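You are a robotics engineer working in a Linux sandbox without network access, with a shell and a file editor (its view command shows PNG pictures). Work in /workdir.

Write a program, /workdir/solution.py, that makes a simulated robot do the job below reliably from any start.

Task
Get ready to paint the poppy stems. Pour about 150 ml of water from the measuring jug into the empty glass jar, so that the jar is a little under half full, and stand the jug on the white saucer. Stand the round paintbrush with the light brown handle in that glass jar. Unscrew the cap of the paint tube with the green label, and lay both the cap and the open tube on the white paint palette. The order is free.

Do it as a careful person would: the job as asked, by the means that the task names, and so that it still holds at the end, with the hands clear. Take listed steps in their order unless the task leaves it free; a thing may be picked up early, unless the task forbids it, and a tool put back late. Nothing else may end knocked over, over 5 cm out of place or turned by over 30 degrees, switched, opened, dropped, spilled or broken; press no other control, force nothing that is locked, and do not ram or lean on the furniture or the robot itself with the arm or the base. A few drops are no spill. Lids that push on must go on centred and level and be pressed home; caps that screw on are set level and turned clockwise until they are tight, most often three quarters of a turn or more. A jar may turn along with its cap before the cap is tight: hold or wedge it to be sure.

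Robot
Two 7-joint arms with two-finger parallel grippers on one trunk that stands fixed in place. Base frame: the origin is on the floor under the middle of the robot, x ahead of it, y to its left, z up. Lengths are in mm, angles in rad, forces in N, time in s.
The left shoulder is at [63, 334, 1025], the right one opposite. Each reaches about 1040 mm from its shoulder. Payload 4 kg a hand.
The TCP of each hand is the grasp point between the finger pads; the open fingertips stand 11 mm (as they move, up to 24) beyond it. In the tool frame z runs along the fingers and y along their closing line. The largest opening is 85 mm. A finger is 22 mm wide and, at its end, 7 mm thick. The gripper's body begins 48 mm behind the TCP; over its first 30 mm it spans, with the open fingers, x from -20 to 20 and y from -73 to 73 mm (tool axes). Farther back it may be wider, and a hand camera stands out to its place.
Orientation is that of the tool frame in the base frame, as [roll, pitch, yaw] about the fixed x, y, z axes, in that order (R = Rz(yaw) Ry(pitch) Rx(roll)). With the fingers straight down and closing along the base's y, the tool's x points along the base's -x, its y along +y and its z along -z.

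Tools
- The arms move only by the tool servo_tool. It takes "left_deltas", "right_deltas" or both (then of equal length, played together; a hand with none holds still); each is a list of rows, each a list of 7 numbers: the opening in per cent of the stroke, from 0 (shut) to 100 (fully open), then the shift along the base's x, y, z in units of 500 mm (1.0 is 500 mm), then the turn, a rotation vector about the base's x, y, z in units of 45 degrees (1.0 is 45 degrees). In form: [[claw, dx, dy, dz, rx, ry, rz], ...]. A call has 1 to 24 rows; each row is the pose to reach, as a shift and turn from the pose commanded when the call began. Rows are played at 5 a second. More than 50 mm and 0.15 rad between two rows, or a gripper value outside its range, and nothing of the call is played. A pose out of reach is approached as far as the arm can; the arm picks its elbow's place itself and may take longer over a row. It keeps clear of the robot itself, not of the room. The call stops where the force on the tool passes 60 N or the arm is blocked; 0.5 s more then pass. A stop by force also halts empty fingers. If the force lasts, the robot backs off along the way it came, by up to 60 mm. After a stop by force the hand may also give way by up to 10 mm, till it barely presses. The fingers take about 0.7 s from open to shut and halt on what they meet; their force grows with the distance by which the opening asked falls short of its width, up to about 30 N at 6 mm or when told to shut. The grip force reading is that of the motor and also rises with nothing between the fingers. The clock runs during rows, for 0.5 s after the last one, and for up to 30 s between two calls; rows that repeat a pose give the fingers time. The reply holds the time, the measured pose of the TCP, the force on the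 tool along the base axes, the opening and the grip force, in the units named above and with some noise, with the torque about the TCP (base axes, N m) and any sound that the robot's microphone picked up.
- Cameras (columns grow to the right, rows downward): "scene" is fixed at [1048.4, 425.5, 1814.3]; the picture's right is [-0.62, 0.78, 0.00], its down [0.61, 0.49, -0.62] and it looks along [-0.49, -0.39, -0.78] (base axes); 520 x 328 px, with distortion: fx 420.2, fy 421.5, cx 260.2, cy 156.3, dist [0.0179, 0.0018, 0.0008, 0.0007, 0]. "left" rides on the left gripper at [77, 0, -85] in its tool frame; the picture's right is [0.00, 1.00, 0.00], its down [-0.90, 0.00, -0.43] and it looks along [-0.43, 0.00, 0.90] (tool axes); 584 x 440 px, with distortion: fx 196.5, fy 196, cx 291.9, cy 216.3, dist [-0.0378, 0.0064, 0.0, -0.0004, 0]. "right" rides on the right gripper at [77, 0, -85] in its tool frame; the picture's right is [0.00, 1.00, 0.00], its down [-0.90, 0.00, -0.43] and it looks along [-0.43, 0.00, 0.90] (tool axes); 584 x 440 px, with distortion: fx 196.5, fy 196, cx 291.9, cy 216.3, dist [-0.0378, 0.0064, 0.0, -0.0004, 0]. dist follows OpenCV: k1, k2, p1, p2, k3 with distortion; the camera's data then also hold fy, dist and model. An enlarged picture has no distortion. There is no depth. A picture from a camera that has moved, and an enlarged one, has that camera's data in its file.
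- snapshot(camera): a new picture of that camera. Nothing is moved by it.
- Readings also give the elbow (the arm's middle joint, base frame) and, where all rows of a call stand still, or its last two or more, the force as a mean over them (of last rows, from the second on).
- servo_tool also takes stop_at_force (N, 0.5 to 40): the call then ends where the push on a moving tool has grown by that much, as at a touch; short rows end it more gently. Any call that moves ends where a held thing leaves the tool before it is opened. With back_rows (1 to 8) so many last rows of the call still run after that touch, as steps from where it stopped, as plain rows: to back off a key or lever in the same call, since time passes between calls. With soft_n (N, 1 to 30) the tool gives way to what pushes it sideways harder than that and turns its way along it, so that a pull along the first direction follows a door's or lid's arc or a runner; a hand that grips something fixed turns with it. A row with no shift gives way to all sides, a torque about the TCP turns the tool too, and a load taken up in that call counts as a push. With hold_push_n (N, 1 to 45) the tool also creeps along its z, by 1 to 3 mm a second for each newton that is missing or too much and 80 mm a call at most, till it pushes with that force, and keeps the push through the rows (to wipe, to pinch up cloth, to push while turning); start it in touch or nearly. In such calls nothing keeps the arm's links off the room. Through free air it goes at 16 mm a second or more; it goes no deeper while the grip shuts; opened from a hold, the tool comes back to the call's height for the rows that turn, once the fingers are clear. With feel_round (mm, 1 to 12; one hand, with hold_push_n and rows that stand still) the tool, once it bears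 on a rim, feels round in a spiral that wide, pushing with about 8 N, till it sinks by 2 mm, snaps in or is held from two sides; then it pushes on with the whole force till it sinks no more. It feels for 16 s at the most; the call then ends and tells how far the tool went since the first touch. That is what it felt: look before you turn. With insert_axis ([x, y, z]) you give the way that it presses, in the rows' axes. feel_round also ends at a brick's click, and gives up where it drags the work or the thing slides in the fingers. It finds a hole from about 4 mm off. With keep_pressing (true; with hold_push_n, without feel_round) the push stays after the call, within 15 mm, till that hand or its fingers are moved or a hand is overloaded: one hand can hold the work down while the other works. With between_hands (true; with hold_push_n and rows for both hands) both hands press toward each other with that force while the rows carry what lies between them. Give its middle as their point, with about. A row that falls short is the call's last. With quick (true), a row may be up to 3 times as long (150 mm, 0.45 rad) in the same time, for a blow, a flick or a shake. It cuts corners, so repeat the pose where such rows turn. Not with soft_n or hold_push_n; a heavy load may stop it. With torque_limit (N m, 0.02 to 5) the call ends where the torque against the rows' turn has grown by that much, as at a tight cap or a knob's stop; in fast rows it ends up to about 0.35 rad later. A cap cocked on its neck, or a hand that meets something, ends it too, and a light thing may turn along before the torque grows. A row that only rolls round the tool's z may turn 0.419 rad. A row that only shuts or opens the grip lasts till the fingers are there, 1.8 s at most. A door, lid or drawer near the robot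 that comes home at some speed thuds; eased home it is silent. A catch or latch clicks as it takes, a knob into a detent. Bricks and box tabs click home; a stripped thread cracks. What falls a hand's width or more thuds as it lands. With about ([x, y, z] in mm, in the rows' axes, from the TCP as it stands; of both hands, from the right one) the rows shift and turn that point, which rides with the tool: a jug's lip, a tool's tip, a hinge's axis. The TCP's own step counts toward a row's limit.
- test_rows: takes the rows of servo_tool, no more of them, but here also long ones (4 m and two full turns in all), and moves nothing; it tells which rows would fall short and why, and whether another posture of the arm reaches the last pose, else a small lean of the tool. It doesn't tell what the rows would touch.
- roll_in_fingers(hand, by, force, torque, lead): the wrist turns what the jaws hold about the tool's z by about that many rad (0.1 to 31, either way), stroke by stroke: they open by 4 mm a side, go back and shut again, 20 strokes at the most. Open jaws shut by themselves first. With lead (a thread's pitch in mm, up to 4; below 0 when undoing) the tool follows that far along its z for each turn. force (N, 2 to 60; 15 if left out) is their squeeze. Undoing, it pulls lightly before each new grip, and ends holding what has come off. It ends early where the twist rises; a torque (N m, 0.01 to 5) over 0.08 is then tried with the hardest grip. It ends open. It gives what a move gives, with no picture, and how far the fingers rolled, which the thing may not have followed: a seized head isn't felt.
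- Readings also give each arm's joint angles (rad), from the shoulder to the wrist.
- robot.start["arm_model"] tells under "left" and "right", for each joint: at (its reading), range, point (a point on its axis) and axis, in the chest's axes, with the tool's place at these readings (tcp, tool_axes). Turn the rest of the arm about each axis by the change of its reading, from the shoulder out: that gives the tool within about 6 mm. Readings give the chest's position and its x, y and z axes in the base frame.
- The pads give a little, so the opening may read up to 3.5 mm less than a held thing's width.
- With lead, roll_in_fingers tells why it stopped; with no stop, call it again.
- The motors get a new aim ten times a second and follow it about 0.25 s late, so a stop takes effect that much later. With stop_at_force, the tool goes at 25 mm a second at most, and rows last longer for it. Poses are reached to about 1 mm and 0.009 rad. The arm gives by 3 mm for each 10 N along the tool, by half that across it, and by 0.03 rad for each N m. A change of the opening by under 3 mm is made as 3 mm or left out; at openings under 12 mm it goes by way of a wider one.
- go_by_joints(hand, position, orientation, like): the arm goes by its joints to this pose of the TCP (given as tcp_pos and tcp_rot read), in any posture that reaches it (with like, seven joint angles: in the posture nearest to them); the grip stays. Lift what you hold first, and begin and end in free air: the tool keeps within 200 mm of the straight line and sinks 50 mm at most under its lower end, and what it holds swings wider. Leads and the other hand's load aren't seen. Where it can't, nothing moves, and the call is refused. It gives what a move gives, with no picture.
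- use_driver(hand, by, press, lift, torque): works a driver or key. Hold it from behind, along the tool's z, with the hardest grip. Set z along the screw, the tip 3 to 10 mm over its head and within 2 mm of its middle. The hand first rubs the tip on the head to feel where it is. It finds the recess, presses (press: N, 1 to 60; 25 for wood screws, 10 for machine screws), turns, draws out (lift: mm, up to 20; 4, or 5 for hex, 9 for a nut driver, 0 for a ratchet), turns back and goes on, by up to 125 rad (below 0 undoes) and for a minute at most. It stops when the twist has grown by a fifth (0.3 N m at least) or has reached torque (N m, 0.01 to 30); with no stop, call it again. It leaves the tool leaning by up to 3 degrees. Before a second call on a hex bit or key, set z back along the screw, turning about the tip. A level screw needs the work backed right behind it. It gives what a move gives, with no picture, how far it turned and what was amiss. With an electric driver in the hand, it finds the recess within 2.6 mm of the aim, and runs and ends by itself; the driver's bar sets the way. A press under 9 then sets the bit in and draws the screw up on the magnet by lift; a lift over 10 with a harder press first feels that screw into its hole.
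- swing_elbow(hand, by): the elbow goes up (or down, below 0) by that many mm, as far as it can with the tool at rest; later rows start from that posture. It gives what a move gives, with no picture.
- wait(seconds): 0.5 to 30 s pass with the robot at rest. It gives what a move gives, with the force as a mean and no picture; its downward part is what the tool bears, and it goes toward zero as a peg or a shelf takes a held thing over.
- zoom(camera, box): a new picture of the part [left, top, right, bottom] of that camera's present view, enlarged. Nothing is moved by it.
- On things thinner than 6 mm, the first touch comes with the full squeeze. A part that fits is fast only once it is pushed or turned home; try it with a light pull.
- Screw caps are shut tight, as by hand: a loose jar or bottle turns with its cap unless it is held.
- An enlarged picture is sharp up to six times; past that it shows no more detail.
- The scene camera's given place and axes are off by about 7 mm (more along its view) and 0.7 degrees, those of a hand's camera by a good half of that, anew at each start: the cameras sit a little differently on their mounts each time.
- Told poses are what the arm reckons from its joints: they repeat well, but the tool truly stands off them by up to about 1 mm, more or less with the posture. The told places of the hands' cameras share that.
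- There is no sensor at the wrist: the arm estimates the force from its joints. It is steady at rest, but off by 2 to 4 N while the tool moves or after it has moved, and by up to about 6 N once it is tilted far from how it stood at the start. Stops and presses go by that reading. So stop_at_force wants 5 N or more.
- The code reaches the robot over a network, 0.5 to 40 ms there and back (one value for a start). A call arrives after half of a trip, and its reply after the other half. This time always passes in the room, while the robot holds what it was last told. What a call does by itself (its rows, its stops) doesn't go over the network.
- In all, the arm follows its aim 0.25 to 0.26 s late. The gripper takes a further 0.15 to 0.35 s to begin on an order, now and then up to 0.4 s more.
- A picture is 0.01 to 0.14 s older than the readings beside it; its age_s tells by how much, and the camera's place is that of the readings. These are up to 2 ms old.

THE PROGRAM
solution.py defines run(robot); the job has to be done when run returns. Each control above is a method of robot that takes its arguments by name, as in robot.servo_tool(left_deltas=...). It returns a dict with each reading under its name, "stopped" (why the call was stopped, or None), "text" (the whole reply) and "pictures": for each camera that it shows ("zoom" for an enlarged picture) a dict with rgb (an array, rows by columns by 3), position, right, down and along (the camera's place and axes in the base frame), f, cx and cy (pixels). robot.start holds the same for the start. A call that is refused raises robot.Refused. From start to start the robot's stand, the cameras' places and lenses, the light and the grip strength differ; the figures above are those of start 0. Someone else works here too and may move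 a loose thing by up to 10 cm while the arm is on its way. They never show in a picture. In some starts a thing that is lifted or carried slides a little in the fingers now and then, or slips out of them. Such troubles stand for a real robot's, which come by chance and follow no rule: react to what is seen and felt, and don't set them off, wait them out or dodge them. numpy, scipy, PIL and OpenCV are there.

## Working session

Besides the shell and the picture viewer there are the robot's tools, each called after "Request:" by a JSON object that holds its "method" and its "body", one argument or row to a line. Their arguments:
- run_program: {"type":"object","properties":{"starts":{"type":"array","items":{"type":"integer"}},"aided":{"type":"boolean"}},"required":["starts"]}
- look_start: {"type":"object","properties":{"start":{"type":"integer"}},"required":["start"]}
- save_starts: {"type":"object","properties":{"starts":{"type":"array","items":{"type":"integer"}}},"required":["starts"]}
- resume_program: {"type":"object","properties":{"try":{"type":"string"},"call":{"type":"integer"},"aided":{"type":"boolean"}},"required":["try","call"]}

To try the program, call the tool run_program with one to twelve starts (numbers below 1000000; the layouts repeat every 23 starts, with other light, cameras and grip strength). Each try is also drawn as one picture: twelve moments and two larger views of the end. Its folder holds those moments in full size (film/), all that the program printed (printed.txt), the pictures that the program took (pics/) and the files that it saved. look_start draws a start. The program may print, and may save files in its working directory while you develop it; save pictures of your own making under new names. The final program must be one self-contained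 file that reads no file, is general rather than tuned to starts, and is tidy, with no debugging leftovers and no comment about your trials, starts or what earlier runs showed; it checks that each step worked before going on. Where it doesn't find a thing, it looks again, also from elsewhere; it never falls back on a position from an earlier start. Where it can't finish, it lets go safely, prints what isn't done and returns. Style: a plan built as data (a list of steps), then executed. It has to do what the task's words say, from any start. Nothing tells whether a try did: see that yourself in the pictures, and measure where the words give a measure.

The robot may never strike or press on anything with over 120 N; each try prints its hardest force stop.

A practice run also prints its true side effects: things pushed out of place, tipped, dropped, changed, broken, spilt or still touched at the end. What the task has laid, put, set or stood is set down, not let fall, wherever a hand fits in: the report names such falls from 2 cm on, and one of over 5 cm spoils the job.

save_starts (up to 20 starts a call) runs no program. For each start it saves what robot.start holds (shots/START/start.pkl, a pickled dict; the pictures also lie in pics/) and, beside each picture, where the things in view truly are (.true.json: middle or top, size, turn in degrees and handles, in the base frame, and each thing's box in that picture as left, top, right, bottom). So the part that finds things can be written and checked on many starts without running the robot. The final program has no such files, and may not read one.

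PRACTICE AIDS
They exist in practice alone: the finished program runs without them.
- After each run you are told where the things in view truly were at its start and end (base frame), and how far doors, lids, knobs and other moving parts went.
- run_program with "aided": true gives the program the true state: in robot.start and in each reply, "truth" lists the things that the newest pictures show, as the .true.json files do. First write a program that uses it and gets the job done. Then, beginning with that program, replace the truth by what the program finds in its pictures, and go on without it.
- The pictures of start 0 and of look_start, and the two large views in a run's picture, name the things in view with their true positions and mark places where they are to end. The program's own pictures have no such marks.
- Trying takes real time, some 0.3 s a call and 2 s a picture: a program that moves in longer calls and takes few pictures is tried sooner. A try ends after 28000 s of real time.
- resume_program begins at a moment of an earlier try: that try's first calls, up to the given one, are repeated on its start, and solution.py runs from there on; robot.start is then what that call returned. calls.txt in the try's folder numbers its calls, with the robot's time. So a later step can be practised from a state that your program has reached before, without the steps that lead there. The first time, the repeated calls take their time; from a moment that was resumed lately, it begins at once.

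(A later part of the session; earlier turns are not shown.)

Request:
{"method": "run_program", "body": {
  "starts": [600001,610002,620003,630004,640005,650006,660007,670008,680009,690010,700011,710012]
}}

```text
start 600001: the program ran to its end; ended at 495 s after 205 calls; force stops 0; side effects: none; picture: runs/085_start600001/film.png
truly, at the start (base frame, mm): measuring jug middle [580.0, -295.0, 822.0], turned -90.0 degrees; glass jar middle [640.0, -160.0, 802.0], turned -90.0 degrees; saucer middle [780.0, -410.0, 760.0], turned -90.0 degrees; round paintbrush middle [578.0, -26.0, 769.0], turned 168.0 degrees; sap green paint tube middle [511.0, -143.0, 757.0], turned 1.0 degrees; paint palette middle [517.0, 366.0, 765.0], turned -84.0 degrees; poppy page middle [589.0, 69.0, 765.0], turned to -0.0 degrees (shut 0.0, open 160.0); sketchbook middle [583.0, 80.0, 761.0], turned -61.0 degrees; tube cap middle [510.0, -104.0, 759.0], turned 1.0 degrees; violet paint tube middle [762.0, 175.0, 760.0], turned 6.0 degrees; orange paint tube middle [787.0, 105.0, 754.0], turned -82.0 degrees; mauve paint tube middle [798.0, 155.0, 767.0], turned -51.0 degrees; terracotta water pot middle [745.0, 280.0, 795.0], turned -90.0 degrees; cobalt blue paint tube middle [789.0, 178.0, 765.0], turned -41.0 degrees; lemon yellow paint tube middle [802.0, 94.0, 757.0], turned -80.0 degrees; tube cap middle [804.0, 133.0, 760.0], turned 97.0 degrees
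truly, at the end (base frame, mm): measuring jug middle [772.0, -400.0, 834.0], turned 134.0 degrees; glass jar middle [640.0, -160.0, 802.0], turned -90.0 degrees; saucer middle [781.0, -411.0, 760.0], turned -90.0 degrees; round paintbrush middle [644.0, -151.0, 825.0], turned -35.0 degrees; sap green paint tube middle [577.0, 309.0, 768.0], turned -39.0 degrees; paint palette middle [517.0, 366.0, 765.0], turned -84.0 degrees; tube cap middle [571.0, 404.0, 766.0], turned 90.0 degrees; palette lid middle [516.0, 362.0, 754.0], turned -84.0 degrees; pencil sketch middle [564.0, 641.0, 750.0], its own corners [[447.0, 780.0, 751.0], [472.0, 484.0, 750.0], [681.0, 502.0, 750.0], [656.0, 798.0, 750.0]], 100% lying open
truly, parts that move: poppy page turns from 0 (shut) to 160 (open) degrees: -0 at the start, -0 to -0 on the way, -0 at the end; bamboo slats turns from 115 (shut) to 0 (open) degrees: 115.5 at the start, 115.5 to 115.5 on the way, 115.5 at the end; bamboo slats turns from 62 (shut) to 0 (open) degrees: 62.3 at the start, 62.3 to 62.3 on the way, 62.3 at the end; bamboo slats turns from 30 (shut) to 0 (open) degrees: -0 at the start, -0 to -0 on the way, -0 at the end; bamboo slats turns from 115 (shut) to 0 (open) degrees: 115.5 at the start, 115.5 to 115.5 on the way, 115.5 at the end; bamboo slats turns from 30 (shut) to 0 (open) degrees: 2.3 at the start, 2.3 to 2.3 on the way, 2.3 at the end; bamboo slats turns from 30 (shut) to 0 (open) degrees: 0 at the start, 0 to 0 on the way, 0 at the end; bamboo slats turns from 62 (shut) to 0 (open) degrees: 62.3 at the start, 62.3 to 62.3 on the way, 62.3 at the end
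All done.

start 610002: the program ran to its end; ended at 502 s after 206 calls; force stops 0; side effects: none; picture: runs/085_start610002/film.png
truly, at the start (base frame, mm): measuring jug middle [530.0, -295.0, 822.0], turned -90.0 degrees; glass jar middle [590.0, -160.0, 802.0], turned -90.0 degrees; saucer middle [730.0, -410.0, 760.0], turned -90.0 degrees; round paintbrush middle [528.0, -26.0, 769.0], turned 168.0 degrees; sap green paint tube middle [461.0, -143.0, 757.0], turned 1.0 degrees; paint palette middle [467.0, 366.0, 765.0], turned -84.0 degrees; poppy page middle [539.0, 69.0, 765.0], turned to -0.0 degrees (shut 0.0, open 160.0); sketchbook middle [533.0, 80.0, 761.0], turned -61.0 degrees; tube cap middle [460.0, -104.0, 759.0], turned 1.0 degrees; violet paint tube middle [712.0, 175.0, 760.0], turned 6.0 degrees; palette lid middle [466.0, 362.0, 754.0], turned -84.0 degrees; terracotta water pot middle [695.0, 280.0, 795.0], turned -90.0 degrees; orange paint tube middle [737.0, 105.0, 754.0], turned -82.0 degrees; cobalt blue paint tube middle [739.0, 178.0, 765.0], turned -41.0 degrees; mauve paint tube middle [748.0, 155.0, 767.0], turned -51.0 degrees
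truly, at the end (base frame, mm): measuring jug middle [719.0, -398.0, 834.0], turned 134.0 degrees; glass jar middle [590.0, -160.0, 802.0], turned -90.0 degrees; saucer middle [729.0, -409.0, 760.0], turned -90.0 degrees; round paintbrush middle [593.0, -150.0, 825.0], turned -34.0 degrees; sap green paint tube middle [526.0, 303.0, 768.0], turned -37.0 degrees; paint palette middle [467.0, 366.0, 765.0], turned -84.0 degrees; tube cap middle [521.0, 403.0, 766.0], turned 90.0 degrees; palette lid middle [466.0, 362.0, 754.0], turned -84.0 degrees; pencil sketch middle [514.0, 641.0, 750.0], its own corners [[397.0, 780.0, 751.0], [422.0, 484.0, 750.0], [631.0, 502.0, 750.0], [606.0, 798.0, 750.0]], 100% lying open; terracotta water pot middle [695.0, 280.0, 795.0], turned -90.0 degrees
truly, parts that move: poppy page turns from 0 (shut) to 160 (open) degrees: -0 at the start, -0 to -0 on the way, -0 at the end; wooden paint box lid turns from 0 (shut) to 112 (open) degrees: 112 at the start, 112 to 112 on the way, 112 at the end; bamboo slats turns from 62 (shut) to 0 (open) degrees: 62.3 at the start, 62.3 to 62.3 on the way, 62.3 at the end; bamboo slats turns from 115 (shut) to 0 (open) degrees: 115.5 at the start, 115.5 to 115.5 on the way, 115.5 at the end; bamboo slats turns from 30 (shut) to 0 (open) degrees: 2.3 at the start, 2.3 to 2.3 on the way, 2.3 at the end; bamboo slats turns from 30 (shut) to 0 (open) degrees: -0 at the start, -0 to -0 on the way, -0 at the end; bamboo slats turns from 115 (shut) to 0 (open) degrees: 115.5 at the start, 115.5 to 115.5 on the way, 115.5 at the end; bamboo slats turns from 30 (shut) to 0 (open) degrees: 0 at the start, 0 to 0 on the way, 0 at the end
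All done.

start 620003: the program ran to its end; ended at 688 s after 265 calls; force stops 0; side effects: none; picture: runs/085_start620003/film.png
truly, at the start (base frame, mm): measuring jug middle [530.0, -295.0, 822.0], turned -90.0 degrees; glass jar middle [590.0, -160.0, 802.0], turned -90.0 degrees; saucer middle [730.0, -410.0, 760.0], turned -90.0 degrees; round paintbrush middle [528.0, -26.0, 769.0], turned 168.0 degrees; sap green paint tube middle [461.0, -143.0, 757.0], turned 1.0 degrees; paint palette middle [467.0, 366.0, 765.0], turned -84.0 degrees; poppy page middle [539.0, 69.0, 765.0], turned to -0.0 degrees (shut 0.0, open 160.0); sketchbook middle [533.0, 80.0, 761.0], turned -61.0 degrees; tube cap middle [460.0, -104.0, 759.0], turned 1.0 degrees; violet paint tube middle [712.0, 175.0, 760.0], turned 6.0 degrees; orange paint tube middle [737.0, 105.0, 754.0], turned -82.0 degrees; mauve paint tube middle [748.0, 155.0, 767.0], turned -51.0 degrees; lemon yellow paint tube middle [752.0, 94.0, 757.0], turned -80.0 degrees; tube cap middle [754.0, 133.0, 760.0], turned 97.0 degrees; cobalt blue paint tube middle [739.0, 178.0, 765.0], turned -41.0 degrees; tube cap middle [708.0, 213.0, 762.0], turned 6.0 degrees
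truly, at the end (base frame, mm): measuring jug middle [719.0, -400.0, 834.0], turned 135.0 degrees; glass jar middle [590.0, -160.0, 802.0], turned -90.0 degrees; saucer middle [730.0, -410.0, 760.0], turned -90.0 degrees; round paintbrush middle [594.0, -151.0, 825.0], turned -32.0 degrees; sap green paint tube middle [531.0, 303.0, 768.0], turned -38.0 degrees; paint palette middle [467.0, 364.0, 765.0], turned -84.0 degrees; tube cap middle [479.0, 340.0, 767.0], turned -126.0 degrees; palette lid middle [466.0, 362.0, 754.0], turned -84.0 degrees; pencil sketch middle [514.0, 641.0, 750.0], its own corners [[397.0, 780.0, 751.0], [422.0, 484.0, 750.0], [631.0, 502.0, 750.0], [606.0, 798.0, 750.0]], 100% lying open; terracotta water pot middle [695.0, 280.0, 795.0], turned -90.0 degrees
truly, parts that move: poppy page turns from 0 (shut) to 160 (open) degrees: -0 at the start, -0 to -0 on the way, -0 at the end; wooden paint box lid turns from 0 (shut) to 112 (open) degrees: 112 at the start, 112 to 112 on the way, 112 at the end; bamboo slats turns from 62 (shut) to 0 (open) degrees: 62.3 at the start, 62.3 to 62.3 on the way, 62.3 at the end; bamboo slats turns from 115 (shut) to 0 (open) degrees: 115.5 at the start, 115.5 to 115.5 on the way, 115.5 at the end; bamboo slats turns from 30 (shut) to 0 (open) degrees: 2.3 at the start, 2.3 to 2.3 on the way, 2.3 at the end; bamboo slats turns from 30 (shut) to 0 (open) degrees: -0 at the start, -0 to -0 on the way, -0 at the end; bamboo slats turns from 30 (shut) to 0 (open) degrees: 0 at the start, 0 to 0 on the way, 0 at the end; brass hook turns from 0 (shut) to 80 (open) degrees: 80 at the start, 80 to 80 on the way, 80 at the end
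lay_cap: stopped in row 7 (left hand): the held thing left the tool
take_cap: the cap was not found
take_cap: the fingers closed to 0.0 mm, not on the cap
take_cap: the fingers closed to 0.0 mm, not on the cap
take_cap: the fingers closed to 0.0 mm, not on the cap
take_cap: the fingers closed to 0.0 mm, not on the cap
Not done: the cap is on the palette

start 630004: the program ran to its end; ended at 491 s after 195 calls; force stops 0; side effects: none; picture: runs/085_start630004/film.png
truly, at the start (base frame, mm): measuring jug middle [530.0, -295.0, 822.0], turned -90.0 degrees; glass jar middle [590.0, -160.0, 802.0], turned -90.0 degrees; saucer middle [730.0, -410.0, 760.0], turned -90.0 degrees; round paintbrush middle [528.0, -26.0, 769.0], turned 168.0 degrees; sap green paint tube middle [461.0, -143.0, 757.0], turned 1.0 degrees; paint palette middle [467.0, 366.0, 765.0], turned -84.0 degrees; poppy page middle [539.0, 69.0, 765.0], turned to -0.0 degrees (shut 0.0, open 160.0); sketchbook middle [533.0, 80.0, 761.0], turned -61.0 degrees; tube cap middle [460.0, -104.0, 759.0], turned 1.0 degrees
truly, at the end (base frame, mm): measuring jug middle [719.0, -398.0, 834.0], turned 134.0 degrees; glass jar middle [590.0, -160.0, 802.0], turned -90.0 degrees; saucer middle [729.0, -410.0, 760.0], turned -90.0 degrees; round paintbrush middle [594.0, -151.0, 825.0], turned -35.0 degrees; sap green paint tube middle [525.0, 305.0, 768.0], turned -37.0 degrees; paint palette middle [467.0, 366.0, 765.0], turned -84.0 degrees; tube cap middle [517.0, 402.0, 766.0], turned 90.0 degrees; palette lid middle [466.0, 362.0, 754.0], turned -84.0 degrees; pencil sketch middle [514.0, 641.0, 750.0], its own corners [[397.0, 780.0, 751.0], [422.0, 484.0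, 750.0], [631.0, 502.0, 750.0], [606.0, 798.0, 750.0]], 100% lying open; terracotta water pot middle [695.0, 280.0, 795.0], turned -90.0 degrees
truly, parts that move: poppy page turns from 0 (shut) to 160 (open) degrees: -0 at the start, -0 to -0 on the way, -0 at the end; wooden paint box lid turns from 0 (shut) to 112 (open) degrees: 112 at the start, 112 to 112 on the way, 112 at the end; bamboo slats turns from 62 (shut) to 0 (open) degrees: 62.3 at the start, 62.3 to 62.3 on the way, 62.3 at the end; bamboo slats turns from 115 (shut) to 0 (open) degrees: 115.5 at the start, 115.5 to 115.5 on the way, 115.5 at the end; bamboo slats turns from 30 (shut) to 0 (open) degrees: 2.3 at the start, 2.3 to 2.3 on the way, 2.3 at the end; bamboo slats turns from 30 (shut) to 0 (open) degrees: -0 at the start, -0 to -0 on the way, -0 at the end; bamboo slats turns from 62 (shut) to 0 (open) degrees: 62.3 at the start, 62.3 to 62.3 on the way, 62.3 at the end; bamboo slats turns from 115 (shut) to 0 (open) degrees: 115.5 at the start, 115.5 to 115.5 on the way, 115.5 at the end
All done.

start 640005: the program ran to its end; ended at 492 s after 201 calls; force stops 0; side effects: none; picture: runs/085_start640005/film.png
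truly, at the start (base frame, mm): measuring jug middle [530.0, -345.0, 822.0], turned -90.0 degrees; glass jar middle [590.0, -210.0, 802.0], turned -90.0 degrees; saucer middle [730.0, -460.0, 760.0], turned -90.0 degrees; round paintbrush middle [528.0, -76.0, 769.0], turned 168.0 degrees; sap green paint tube middle [461.0, -193.0, 757.0], turned 1.0 degrees; paint palette middle [467.0, 316.0, 765.0], turned -84.0 degrees; poppy page middle [539.0, 19.0, 765.0], turned to -0.0 degrees (shut 0.0, open 160.0); sketchbook middle [533.0, 30.0, 761.0], turned -61.0 degrees; violet paint tube middle [712.0, 125.0, 760.0], turned 6.0 degrees; terracotta water pot middle [695.0, 230.0, 795.0], turned -90.0 degrees; mauve paint tube middle [748.0, 105.0, 767.0], turned -51.0 degrees; orange paint tube middle [737.0, 55.0, 754.0], turned -82.0 degrees; cobalt blue paint tube middle [739.0, 128.0, 765.0], turned -41.0 degrees; brass hook middle [873.0, 122.0, 899.0], turned to 80.0 degrees (shut 0.0, open 80.0); tube cap middle [460.0, -154.0, 759.0], turned 1.0 degrees; lemon yellow paint tube middle [752.0, 44.0, 757.0], turned -80.0 degrees
truly, at the end (base frame, mm): measuring jug middle [718.0, -447.0, 835.0], turned 135.0 degrees; glass jar middle [590.0, -210.0, 802.0], turned -90.0 degrees; saucer middle [730.0, -460.0, 760.0], turned -90.0 degrees; round paintbrush middle [594.0, -201.0, 825.0], turned -31.0 degrees; sap green paint tube middle [526.0, 256.0, 768.0], turned -38.0 degrees; paint palette middle [467.0, 316.0, 765.0], turned -84.0 degrees; tube cap middle [521.0, 355.0, 766.0], turned 90.0 degrees; palette lid middle [466.0, 312.0, 754.0], turned -84.0 degrees; pencil sketch middle [514.0, 591.0, 750.0], its own corners [[397.0, 730.0, 751.0],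 [422.0, 434.0, 750.0], [631.0, 452.0, 750.0], [606.0, 748.0, 750.0]], 100% lying open; poppy study card middle [700.0, -280.0, 750.0], turned -86.0 degrees
truly, parts that move: poppy page turns from 0 (shut) to 160 (open) degrees: -0 at the start, -0 to -0 on the way, -0 at the end; brass hook turns from 0 (shut) to 80 (open) degrees: 80 at the start, 80 to 80 on the way, 80 at the end; bamboo slats turns from 115 (shut) to 0 (open) degrees: 115.5 at the start, 115.5 to 115.5 on the way, 115.5 at the end; bamboo slats turns from 62 (shut) to 0 (open) degrees: 62.3 at the start, 62.3 to 62.3 on the way, 62.3 at the end; bamboo slats turns from 30 (shut) to 0 (open) degrees: 2.3 at the start, 2.3 to 2.3 on the way, 2.3 at the end; bamboo slats turns from 30 (shut) to 0 (open) degrees: -0 at the start, -0 to -0 on the way, -0 at the end; bamboo slats turns from 115 (shut) to 0 (open) degrees: 115.5 at the start, 115.5 to 115.5 on the way, 115.5 at the end; bamboo slats turns from 30 (shut) to 0 (open) degrees: 0 at the start, 0 to 0 on the way, 0 at the end
All done.

start 650006: the program ran to its end; ended at 494 s after 205 calls; force stops 0; side effects: none; picture: runs/085_start650006/film.png
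truly, at the start (base frame, mm): measuring jug middle [580.0, -295.0, 822.0], turned -90.0 degrees; glass jar middle [640.0, -160.0, 802.0], turned -90.0 degrees; saucer middle [780.0, -410.0, 760.0], turned -90.0 degrees; round paintbrush middle [578.0, -26.0, 769.0], turned 168.0 degrees; sap green paint tube middle [511.0, -143.0, 757.0], turned 1.0 degrees; paint palette middle [517.0, 366.0, 765.0], turned -84.0 degrees; poppy page middle [589.0, 69.0, 765.0], turned to -0.0 degrees (shut 0.0, open 160.0); sketchbook middle [583.0, 80.0, 761.0], turned -61.0 degrees; palette lid middle [516.0, 362.0, 754.0], turned -84.0 degrees; tube cap middle [510.0, -104.0, 759.0], turned 1.0 degrees
truly, at the end (base frame, mm): measuring jug middle [770.0, -398.0, 834.0], turned 134.0 degrees; glass jar middle [640.0, -160.0, 802.0], turned -90.0 degrees; saucer middle [780.0, -410.0, 760.0], turned -90.0 degrees; round paintbrush middle [644.0, -151.0, 825.0], turned -31.0 degrees; sap green paint tube middle [573.0, 302.0, 768.0], turned -40.0 degrees; paint palette middle [517.0, 366.0, 765.0], turned -84.0 degrees; palette lid middle [516.0, 362.0, 754.0], turned -84.0 degrees; tube cap middle [571.0, 400.0, 766.0], turned 90.0 degrees; pencil sketch middle [564.0, 641.0, 750.0], its own corners [[447.0, 780.0, 751.0], [472.0, 484.0, 750.0], [681.0, 502.0, 750.0], [656.0, 798.0, 750.0]], 100% lying open
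truly, parts that move: poppy page turns from 0 (shut) to 160 (open) degrees: -0 at the start, -0 to -0 on the way, -0 at the end; bamboo slats turns from 62 (shut) to 0 (open) degrees: 62.3 at the start, 62.3 to 62.3 on the way, 62.3 at the end; bamboo slats turns from 115 (shut) to 0 (open) degrees: 115.5 at the start, 115.5 to 115.5 on the way, 115.5 at the end; bamboo slats turns from 62 (shut) to 0 (open) degrees: 62.3 at the start, 62.3 to 62.3 on the way, 62.3 at the end; bamboo slats turns from 30 (shut) to 0 (open) degrees: -0 at the start, -0 to -0 on the way, -0 at the end; bamboo slats turns from 30 (shut) to 0 (open) degrees: 2.3 at the start, 2.3 to 2.3 on the way, 2.3 at the end; bamboo slats turns from 115 (shut) to 0 (open) degrees: 115.5 at the start, 115.5 to 115.5 on the way, 115.5 at the end; bamboo slats turns from 30 (shut) to 0 (open) degrees: 0 at the start, 0 to 0 on the way, 0 at the end
All done.

start 660007: the program ran to its end; ended at 499 s after 196 calls; force stops 0; side effects: none; picture: runs/085_start660007/film.png
truly, at the start (base frame, mm): measuring jug middle [530.0, -295.0, 822.0], turned -90.0 degrees; glass jar middle [590.0, -160.0, 802.0], turned -90.0 degrees; saucer middle [730.0, -410.0, 760.0], turned -90.0 degrees; round paintbrush middle [528.0, -26.0, 769.0], turned 168.0 degrees; sap green paint tube middle [461.0, -143.0, 757.0], turned 1.0 degrees; paint palette middle [467.0, 366.0, 765.0], turned -84.0 degrees; tube cap middle [460.0, -104.0, 759.0], turned 1.0 degrees; poppy page middle [539.0, 69.0, 765.0], turned to -0.0 degrees (shut 0.0, open 160.0); sketchbook middle [533.0, 80.0, 761.0], turned -61.0 degrees
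truly, at the end (base frame, mm): measuring jug middle [721.0, -399.0, 834.0], turned 133.0 degrees; glass jar middle [590.0, -160.0, 802.0], turned -90.0 degrees; saucer middle [730.0, -410.0, 760.0], turned -90.0 degrees; round paintbrush middle [595.0, -152.0, 825.0], turned -32.0 degrees; sap green paint tube middle [528.0, 307.0, 768.0], turned -36.0 degrees; paint palette middle [467.0, 366.0, 765.0], turned -84.0 degrees; tube cap middle [524.0, 403.0, 766.0], turned 90.0 degrees; palette lid middle [466.0, 362.0, 754.0], turned -84.0 degrees; pencil sketch middle [514.0, 641.0, 750.0], its own corners [[397.0, 780.0, 751.0], [422.0, 484.0, 750.0], [631.0, 502.0, 750.0], [606.0, 798.0, 750.0]], 100% lying open; terracotta water pot middle [695.0, 280.0, 795.0], turned -90.0 degrees
truly, parts that move: poppy page turns from 0 (shut) to 160 (open) degrees: -0 at the start, -0 to -0 on the way, -0 at the end; wooden paint box lid turns from 0 (shut) to 112 (open) degrees: 112 at the start, 112 to 112 on the way, 112 at the end; bamboo slats turns from 62 (shut) to 0 (open) degrees: 62.3 at the start, 62.3 to 62.3 on the way, 62.3 at the end; bamboo slats turns from 115 (shut) to 0 (open) degrees: 115.5 at the start, 115.5 to 115.5 on the way, 115.5 at the end; bamboo slats turns from 30 (shut) to 0 (open) degrees: 2.3 at the start, 2.3 to 2.3 on the way, 2.3 at the end; bamboo slats turns from 30 (shut) to 0 (open) degrees: -0 at the start, -0 to -0 on the way, -0 at the end; bamboo slats turns from 115 (shut) to 0 (open) degrees: 115.5 at the start, 115.5 to 115.5 on the way, 115.5 at the end; bamboo slats turns from 30 (shut) to 0 (open) degrees: 0 at the start, 0 to 0 on the way, 0 at the end
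All done.

start 670008: the program crashed; ended at 385 s after 161 calls; force stops 0; side effects: tube green is still touched; tube green/cap is still touched; picture: runs/085_start670008/film.png
truly, at the start (base frame, mm): measuring jug middle [530.0, -295.0, 822.0], turned -90.0 degrees; glass jar middle [590.0, -160.0, 802.0], turned -90.0 degrees; saucer middle [730.0, -410.0, 760.0], turned -90.0 degrees; round paintbrush middle [528.0, -26.0, 769.0], turned 168.0 degrees; sap green paint tube middle [461.0, -143.0, 757.0], turned 1.0 degrees; paint palette middle [467.0, 366.0, 765.0], turned -84.0 degrees; tube cap middle [460.0, -104.0, 759.0], turned 1.0 degrees; poppy page middle [539.0, 69.0, 765.0], turned to -0.0 degrees (shut 0.0, open 160.0); sketchbook middle [533.0, 80.0, 761.0], turned -61.0 degrees
truly, at the end (base frame, mm): measuring jug middle [721.0, -399.0, 834.0], turned 134.0 degrees; glass jar middle [590.0, -160.0, 802.0], turned -90.0 degrees; saucer middle [731.0, -409.0, 760.0], turned -92.0 degrees; round paintbrush middle [528.0, -26.0, 769.0], turned 168.0 degrees; sap green paint tube middle [418.0, -374.0, 1082.0], turned -91.0 degrees; paint palette middle [467.0, 366.0, 765.0], turned -84.0 degrees; tube cap middle [563.0, 190.0, 1075.0], turned 0.0 degrees; poppy page middle [539.0, 69.0, 765.0], turned to -0.0 degrees (shut 0.0, open 160.0); terracotta water pot middle [695.0, 280.0, 795.0], turned -90.0 degrees; sketchbook middle [533.0, 80.0, 761.0], turned -61.0 degrees; tube cap middle [708.0, 213.0, 762.0], turned 6.0 degrees; violet paint tube middle [712.0, 175.0, 760.0], turned 6.0 degrees; brass hook middle [873.0, 173.0, 899.0], turned to 80.0 degrees (shut 0.0, open 80.0); cobalt blue paint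 tube middle [739.0, 178.0, 765.0], turned -41.0 degrees; zinc white paint tube middle [733.0, 158.0, 759.0], turned -174.0 degrees; mauve paint tube middle [748.0, 155.0, 767.0], turned -51.0 degrees
truly, parts that move: poppy page turns from 0 (shut) to 160 (open) degrees: -0 at the start, -0 to -0 on the way, -0 at the end; brass hook turns from 0 (shut) to 80 (open) degrees: 80 at the start, 80 to 80 on the way, 80 at the end; bamboo slats turns from 62 (shut) to 0 (open) degrees: 62.3 at the start, 62.3 to 62.3 on the way, 62.3 at the end; bamboo slats turns from 115 (shut) to 0 (open) degrees: 115.5 at the start, 115.5 to 115.5 on the way, 115.5 at the end; bamboo slats turns from 30 (shut) to 0 (open) degrees: 2.3 at the start, 2.3 to 2.3 on the way, 2.3 at the end; bamboo slats turns from 30 (shut) to 0 (open) degrees: -0 at the start, -0 to -0 on the way, -0 at the end; bamboo slats turns from 62 (shut) to 0 (open) degrees: 62.3 at the start, 62.3 to 62.3 on the way, 62.3 at the end; bamboo slats turns from 115 (shut) to 0 (open) degrees: 115.5 at the start, 115.5 to 115.5 on the way, 115.5 at the end
lay_cap: go_by_joints was refused: it found no way there; nothing moved
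lay_cap: go_by_joints was refused: it found no way there; nothing moved
lay_cap: go_by_joints was refused: it found no way there; nothing moved
lay_cap: go_by_joints was refused: it found no way there; nothing moved
lay_cap: go_by_joints was refused: it found no way there; nothing moved
lay_cap: go_by_joints was refused: it found no way there; nothing moved
Traceback (most recent call last):
  File "solution.py", line 1384, in run
    if set(job.needs) & set(missed) or not carry_out(job, studio):
                                           ~~~~~~~~~^^^^^^^^^^^^^
  File "solution.py", line 1378, in carry_out
    return any(attempt(job.steps + job.check, studio) for _ in range(ATTEMPTS))
  File "solution.py", line 1378, in <genexpr>
    return any(attempt(job.steps + job.check, studio) for _ in range(ATTEMPTS))
               ~~~~~~~^^^^^^^^^^^^^^^^^^^^^^^^^^^^^^^
  File "solution.py", line 1366, in attempt
    step(studio)
    ~~~~^^^^^^^^
  File "solution.py", line 1241, in lay_tube
    if apart(place(hand.pose), place(studio.palette.at)) < 250:
                               ~~~~~^^^^^^^^^^^^^^^^^^^
  File "solution.py", line 61, in place
    return p[..., :3, 3]
           ~^^^^^^^^^^^^
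TypeError: 'NoneType' object is not subscriptable

start 680009: the program ran to its end; ended at 487 s after 196 calls; force stops 0; side effects: none; picture: runs/085_start680009/film.png
truly, at the start (base frame, mm): measuring jug middle [530.0, -345.0, 822.0], turned -90.0 degrees; glass jar middle [590.0, -210.0, 802.0], turned -90.0 degrees; saucer middle [730.0, -460.0, 760.0], turned -90.0 degrees; round paintbrush middle [528.0, -76.0, 769.0], turned 168.0 degrees; sap green paint tube middle [461.0, -193.0, 757.0], turned 1.0 degrees; paint palette middle [467.0, 316.0, 765.0], turned -84.0 degrees; poppy page middle [539.0, 19.0, 765.0], turned to -0.0 degrees (shut 0.0, open 160.0); sketchbook middle [533.0, 30.0, 761.0], turned -61.0 degrees; terracotta water pot middle [695.0, 230.0, 795.0], turned -90.0 degrees; violet paint tube middle [712.0, 125.0, 760.0], turned 6.0 degrees; cobalt blue paint tube middle [739.0, 128.0, 765.0], turned -41.0 degrees; mauve paint tube middle [748.0, 105.0, 767.0], turned -51.0 degrees; orange paint tube middle [737.0, 55.0, 754.0], turned -82.0 degrees; wooden paint box middle [749.0, 124.0, 765.0], turned -84.0 degrees; lemon yellow paint tube middle [752.0, 44.0, 757.0], turned -80.0 degrees; wooden paint box lid middle [849.0, 135.0, 837.0], turned to 112.0 degrees (shut 0.0, open 112.0)
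truly, at the end (base frame, mm): measuring jug middle [719.0, -451.0, 834.0], turned 135.0 degrees; glass jar middle [590.0, -210.0, 802.0], turned -90.0 degrees; saucer middle [729.0, -460.0, 760.0], turned -90.0 degrees; round paintbrush middle [594.0, -201.0, 825.0], turned -33.0 degrees; sap green paint tube middle [530.0, 259.0, 768.0], turned -38.0 degrees; paint palette middle [467.0, 316.0, 765.0], turned -84.0 degrees; tube cap middle [522.0, 353.0, 766.0], turned 92.0 degrees; palette lid middle [466.0, 312.0, 754.0], turned -84.0 degrees; pencil sketch middle [514.0, 591.0, 750.0], its own corners [[397.0, 730.0, 751.0], [422.0, 434.0, 750.0], [631.0, 452.0, 750.0], [606.0, 748.0, 750.0]], 100% lying open; poppy study card middle [700.0, -280.0, 750.0], turned -86.0 degrees
truly, parts that move: poppy page turns from 0 (shut) to 160 (open) degrees: -0 at the start, -0 to -0 on the way, -0 at the end; wooden paint box lid turns from 0 (shut) to 112 (open) degrees: 112 at the start, 112 to 112 on the way, 112 at the end; bamboo slats turns from 62 (shut) to 0 (open) degrees: 62.3 at the start, 62.3 to 62.3 on the way, 62.3 at the end; bamboo slats turns from 30 (shut) to 0 (open) degrees: 2.3 at the start, 2.3 to 2.3 on the way, 2.3 at the end; bamboo slats turns from 115 (shut) to 0 (open) degrees: 115.5 at the start, 115.5 to 115.5 on the way, 115.5 at the end; bamboo slats turns from 30 (shut) to 0 (open) degrees: -0 at the start, -0 to -0 on the way, -0 at the end; bamboo slats turns from 30 (shut) to 0 (open) degrees: 0 at the start, 0 to 0 on the way, 0 at the end; bamboo slats turns from 34 (shut) to 0 (open) degrees: 33.7 at the start, 33.7 to 33.7 on the way, 33.7 at the end
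All done.

start 690010: the program ran to its end; ended at 492 s after 196 calls; force stops 0; side effects: none; picture: runs/085_start690010/film.png
truly, at the start (base frame, mm): measuring jug middle [530.0, -345.0, 822.0], turned -90.0 degrees; glass jar middle [590.0, -210.0, 802.0], turned -90.0 degrees; saucer middle [730.0, -460.0, 760.0], turned -90.0 degrees; round paintbrush middle [528.0, -76.0, 769.0], turned 168.0 degrees; sap green paint tube middle [461.0, -193.0, 757.0], turned 1.0 degrees; paint palette middle [467.0, 316.0, 765.0], turned -84.0 degrees; poppy page middle [539.0, 19.0, 765.0], turned to -0.0 degrees (shut 0.0, open 160.0); sketchbook middle [533.0, 30.0, 761.0], turned -61.0 degrees; tube cap middle [460.0, -154.0, 759.0], turned 1.0 degrees
truly, at the end (base frame, mm): measuring jug middle [720.0, -449.0, 834.0], turned 133.0 degrees; glass jar middle [590.0, -210.0, 802.0], turned -90.0 degrees; saucer middle [730.0, -460.0, 760.0], turned -90.0 degrees; round paintbrush middle [594.0, -201.0, 825.0], turned -38.0 degrees; sap green paint tube middle [525.0, 255.0, 768.0], turned -38.0 degrees; paint palette middle [467.0, 316.0, 765.0], turned -84.0 degrees; tube cap middle [521.0, 353.0, 766.0], turned 90.0 degrees; palette lid middle [466.0, 312.0, 754.0], turned -84.0 degrees; pencil sketch middle [514.0, 591.0, 750.0], its own corners [[397.0, 730.0, 751.0], [422.0, 434.0, 750.0], [631.0, 452.0, 750.0], [606.0, 748.0, 750.0]], 100% lying open; poppy study card middle [700.0, -280.0, 750.0], turned -86.0 degrees
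truly, parts that move: poppy page turns from 0 (shut) to 160 (open) degrees: -0 at the start, -0 to -0 on the way, -0 at the end; wooden paint box lid turns from 0 (shut) to 112 (open) degrees: 112 at the start, 112 to 112 on the way, 112 at the end; bamboo slats turns from 62 (shut) to 0 (open) degrees: 62.3 at the start, 62.3 to 62.3 on the way, 62.3 at the end; bamboo slats turns from 115 (shut) to 0 (open) degrees: 115.5 at the start, 115.5 to 115.5 on the way, 115.5 at the end; bamboo slats turns from 30 (shut) to 0 (open) degrees: 2.3 at the start, 2.3 to 2.3 on the way, 2.3 at the end; bamboo slats turns from 30 (shut) to 0 (open) degrees: -0 at the start, -0 to -0 on the way, -0 at the end; bamboo slats turns from 30 (shut) to 0 (open) degrees: 0 at the start, 0 to 0 on the way, 0 at the end
All done.

start 700011: the program ran to its end; ended at 493 s after 200 calls; force stops 0; side effects: none; picture: runs/085_start700011/film.png
truly, at the start (base frame, mm): measuring jug middle [580.0, -295.0, 822.0], turned -90.0 degrees; glass jar middle [640.0, -160.0, 802.0], turned -90.0 degrees; saucer middle [780.0, -410.0, 760.0], turned -90.0 degrees; round paintbrush middle [578.0, -26.0, 769.0], turned 168.0 degrees; sap green paint tube middle [511.0, -143.0, 757.0], turned 1.0 degrees; paint palette middle [517.0, 366.0, 765.0], turned -84.0 degrees; poppy page middle [589.0, 69.0, 765.0], turned to -0.0 degrees (shut 0.0, open 160.0); sketchbook middle [583.0, 80.0, 761.0], turned -61.0 degrees; tube cap middle [510.0, -104.0, 759.0], turned 1.0 degrees
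truly, at the end (base frame, mm): measuring jug middle [769.0, -400.0, 834.0], turned 135.0 degrees; glass jar middle [640.0, -160.0, 802.0], turned -90.0 degrees; saucer middle [779.0, -410.0, 760.0], turned -90.0 degrees; round paintbrush middle [644.0, -151.0, 825.0], turned -36.0 degrees; sap green paint tube middle [576.0, 304.0, 768.0], turned -39.0 degrees; paint palette middle [517.0, 366.0, 765.0], turned -84.0 degrees; tube cap middle [571.0, 403.0, 766.0], turned 90.0 degrees; palette lid middle [516.0, 362.0, 754.0], turned -84.0 degrees; pencil sketch middle [564.0, 641.0, 750.0], its own corners [[447.0, 780.0, 751.0], [472.0, 484.0, 750.0], [681.0, 502.0, 750.0], [656.0, 798.0, 750.0]], 100% lying open
truly, parts that move: poppy page turns from 0 (shut) to 160 (open) degrees: -0 at the start, -0 to -0 on the way, -0 at the end; bamboo slats turns from 115 (shut) to 0 (open) degrees: 115.5 at the start, 115.5 to 115.5 on the way, 115.5 at the end; bamboo slats turns from 62 (shut) to 0 (open) degrees: 62.3 at the start, 62.3 to 62.3 on the way, 62.3 at the end; bamboo slats turns from 30 (shut) to 0 (open) degrees: -0 at the start, -0 to -0 on the way, -0 at the end; bamboo slats turns from 115 (shut) to 0 (open) degrees: 115.5 at the start, 115.5 to 115.5 on the way, 115.5 at the end; bamboo slats turns from 30 (shut) to 0 (open) degrees: 2.3 at the start, 2.3 to 2.3 on the way, 2.3 at the end; bamboo slats turns from 30 (shut) to 0 (open) degrees: 0 at the start, 0 to 0 on the way, 0 at the end
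All done.

start 710012: the program ran to its end; ended at 505 s after 205 calls; force stops 0; side effects: none; picture: runs/085_start710012/film.png
truly, at the start (base frame, mm): measuring jug middle [530.0, -295.0, 822.0], turned -90.0 degrees; glass jar middle [590.0, -160.0, 802.0], turned -90.0 degrees; saucer middle [730.0, -410.0, 760.0], turned -90.0 degrees; round paintbrush middle [528.0, -26.0, 769.0], turned 168.0 degrees; sap green paint tube middle [461.0, -143.0, 757.0], turned 1.0 degrees; paint palette middle [467.0, 366.0, 765.0], turned -84.0 degrees; tube cap middle [460.0, -104.0, 759.0], turned 1.0 degrees; poppy study card middle [700.0, -230.0, 750.0], turned -86.0 degrees; poppy page middle [539.0, 69.0, 765.0], turned to -0.0 degrees (shut 0.0, open 160.0); sketchbook middle [533.0, 80.0, 761.0], turned -61.0 degrees
truly, at the end (base frame, mm): measuring jug middle [720.0, -402.0, 834.0], turned 135.0 degrees; glass jar middle [590.0, -160.0, 802.0], turned -90.0 degrees; saucer middle [730.0, -411.0, 760.0], turned -90.0 degrees; round paintbrush middle [595.0, -152.0, 825.0], turned -31.0 degrees; sap green paint tube middle [528.0, 307.0, 768.0], turned -37.0 degrees; paint palette middle [467.0, 365.0, 765.0], turned -84.0 degrees; tube cap middle [524.0, 406.0, 766.0], turned 90.0 degrees; palette lid middle [466.0, 362.0, 754.0], turned -84.0 degrees; pencil sketch middle [514.0, 641.0, 750.0], its own corners [[397.0, 780.0, 751.0], [422.0, 484.0, 750.0], [631.0, 502.0, 750.0], [606.0, 798.0, 750.0]], 100% lying open; terracotta water pot middle [695.0, 280.0, 795.0], turned -90.0 degrees
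truly, parts that move: poppy page turns from 0 (shut) to 160 (open) degrees: -0 at the start, -0 to -0 on the way, -0 at the end; brass hook turns from 0 (shut) to 80 (open) degrees: 80 at the start, 80 to 80 on the way, 80 at the end; bamboo slats turns from 62 (shut) to 0 (open) degrees: 62.3 at the start, 62.3 to 62.3 on the way, 62.3 at the end; bamboo slats turns from 115 (shut) to 0 (open) degrees: 115.5 at the start, 115.5 to 115.5 on the way, 115.5 at the end; bamboo slats turns from 30 (shut) to 0 (open) degrees: 2.3 at the start, 2.3 to 2.3 on the way, 2.3 at the end; bamboo slats turns from 30 (shut) to 0 (open) degrees: -0 at the start, -0 to -0 on the way, -0 at the end; bamboo slats turns from 115 (shut) to 0 (open) degrees: 115.5 at the start, 115.5 to 115.5 on the way, 115.5 at the end; bamboo slats turns from 30 (shut) to 0 (open) degrees: 0 at the start, 0 to 0 on the way, 0 at the end
All done.
```

```bash
cd /workdir && ls runs/085_start670008 && tail -32 runs/085_start670008/calls.txt | cut -c1-260; echo; grep -n "" runs/085_start620003/calls.txt | sed -n 150,235p | cut -c1-200
```

```text
calls.txt
film
film.png
pics
printed.txt
solution.py
112 266.0 s zoom
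113 267.2 s servo_tool
114 268.9 s servo_tool
115 312.8 s roll_in_fingers
116 315.5 s servo_tool
117 317.8 s servo_tool
118 318.7 s servo_tool
119 325.2 s go_by_joints
120 335.6 s go_by_joints
121 335.7 s zoom
122 340.0 s go_by_joints
123 340.0 s zoom
124 344.5 s go_by_joints
125 344.5 s zoom
126 348.9 s go_by_joints
127 348.9 s zoom
128 353.4 s go_by_joints
129 353.4 s zoom
130 357.7 s go_by_joints
131 357.8 s zoom
132 362.3 s go_by_joints
133 362.3 s zoom
134 366.6 s go_by_joints
135 366.7 s zoom
136 371.1 s go_by_joints
137 371.2 s zoom
138 375.5 s go_by_joints
139 375.5 s zoom
140 380.1 s go_by_joints
141 380.1 s zoom
142 384.4 s go_by_joints
143 384.4 s zoom

150:150 409.9 s servo_tool
151:151 411.6 s servo_tool
152:152 412.9 s servo_tool
153:153 413.8 s servo_tool
154:154 415.7 s servo_tool
155:155 418.0 s servo_tool
156:156 419.9 s servo_tool
157:157 422.1 s go_by_joints
158:158 422.1 s zoom
159:159 426.5 s go_by_joints
160:160 426.5 s zoom
161:161 439.0 s go_by_joints
162:162 439.0 s zoom
163:163 441.7 s go_by_joints
164:164 441.7 s zoom
165:165 443.6 s servo_tool
166:166 451.5 s go_by_joints
167:167 453.6 s servo_tool
168:168 455.3 s servo_tool
169:169 456.6 s servo_tool
170:170 457.5 s servo_tool
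171:171 459.4 s servo_tool
172:172 461.5 s servo_tool
173:173 463.4 s servo_tool
174:174 465.6 s go_by_joints
175:175 465.6 s zoom
176:176 470.0 s go_by_joints
177:177 470.0 s zoom
178:178 482.5 s go_by_joints
179:179 482.5 s zoom
180:180 485.2 s go_by_joints
181:181 485.2 s zoom
182:182 487.1 s servo_tool
183:183 495.0 s go_by_joints
184:184 497.1 s servo_tool
185:185 498.8 s servo_tool
186:186 500.0 s servo_tool
187:187 500.9 s servo_tool
188:188 502.8 s servo_tool
189:189 505.1 s servo_tool
190:190 507.0 s servo_tool
191:191 509.2 s go_by_joints
192:192 509.2 s zoom
193:193 513.6 s go_by_joints
194:194 513.6 s zoom
195:195 526.1 s go_by_joints
196:196 526.1 s zoom
197:197 528.9 s go_by_joints
198:198 528.9 s zoom
199:199 530.8 s servo_tool
200:200 538.6 s go_by_joints
201:201 540.8 s servo_tool
202:202 542.5 s servo_tool
203:203 544.6 s servo_tool
204:204 545.5 s servo_tool
205:205 547.5 s servo_tool
206:206 549.4 s servo_tool
207:207 551.5 s servo_tool
208:208 553.4 s go_by_joints
209:209 553.4 s zoom
210:210 559.5 s go_by_joints
211:211 563.3 s go_by_joints
212:212 565.4 s servo_tool
213:213 565.4 s zoom
214:214 567.8 s servo_tool
215:215 570.2 s servo_tool
216:216 571.1 s servo_tool
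217:217 572.8 s servo_tool
218:218 574.7 s servo_tool
219:219 576.2 s servo_tool
220:220 579.5 s go_by_joints
221:221 585.5 s go_by_joints
222:222 585.5 s zoom
223:223 587.2 s go_by_joints
224:224 587.2 s zoom
225:225 593.4 s go_by_joints
226:226 595.7 s go_by_joints
227:227 595.7 s zoom
228:228 597.5 s servo_tool
229:229 604.7 s go_by_joints
230:230 606.4 s servo_tool
231:231 606.4 s zoom
232:232 607.8 s servo_tool
233:233 609.7 s servo_tool
234:234 612.2 s servo_tool
235:235 613.1 s servo_tool
```

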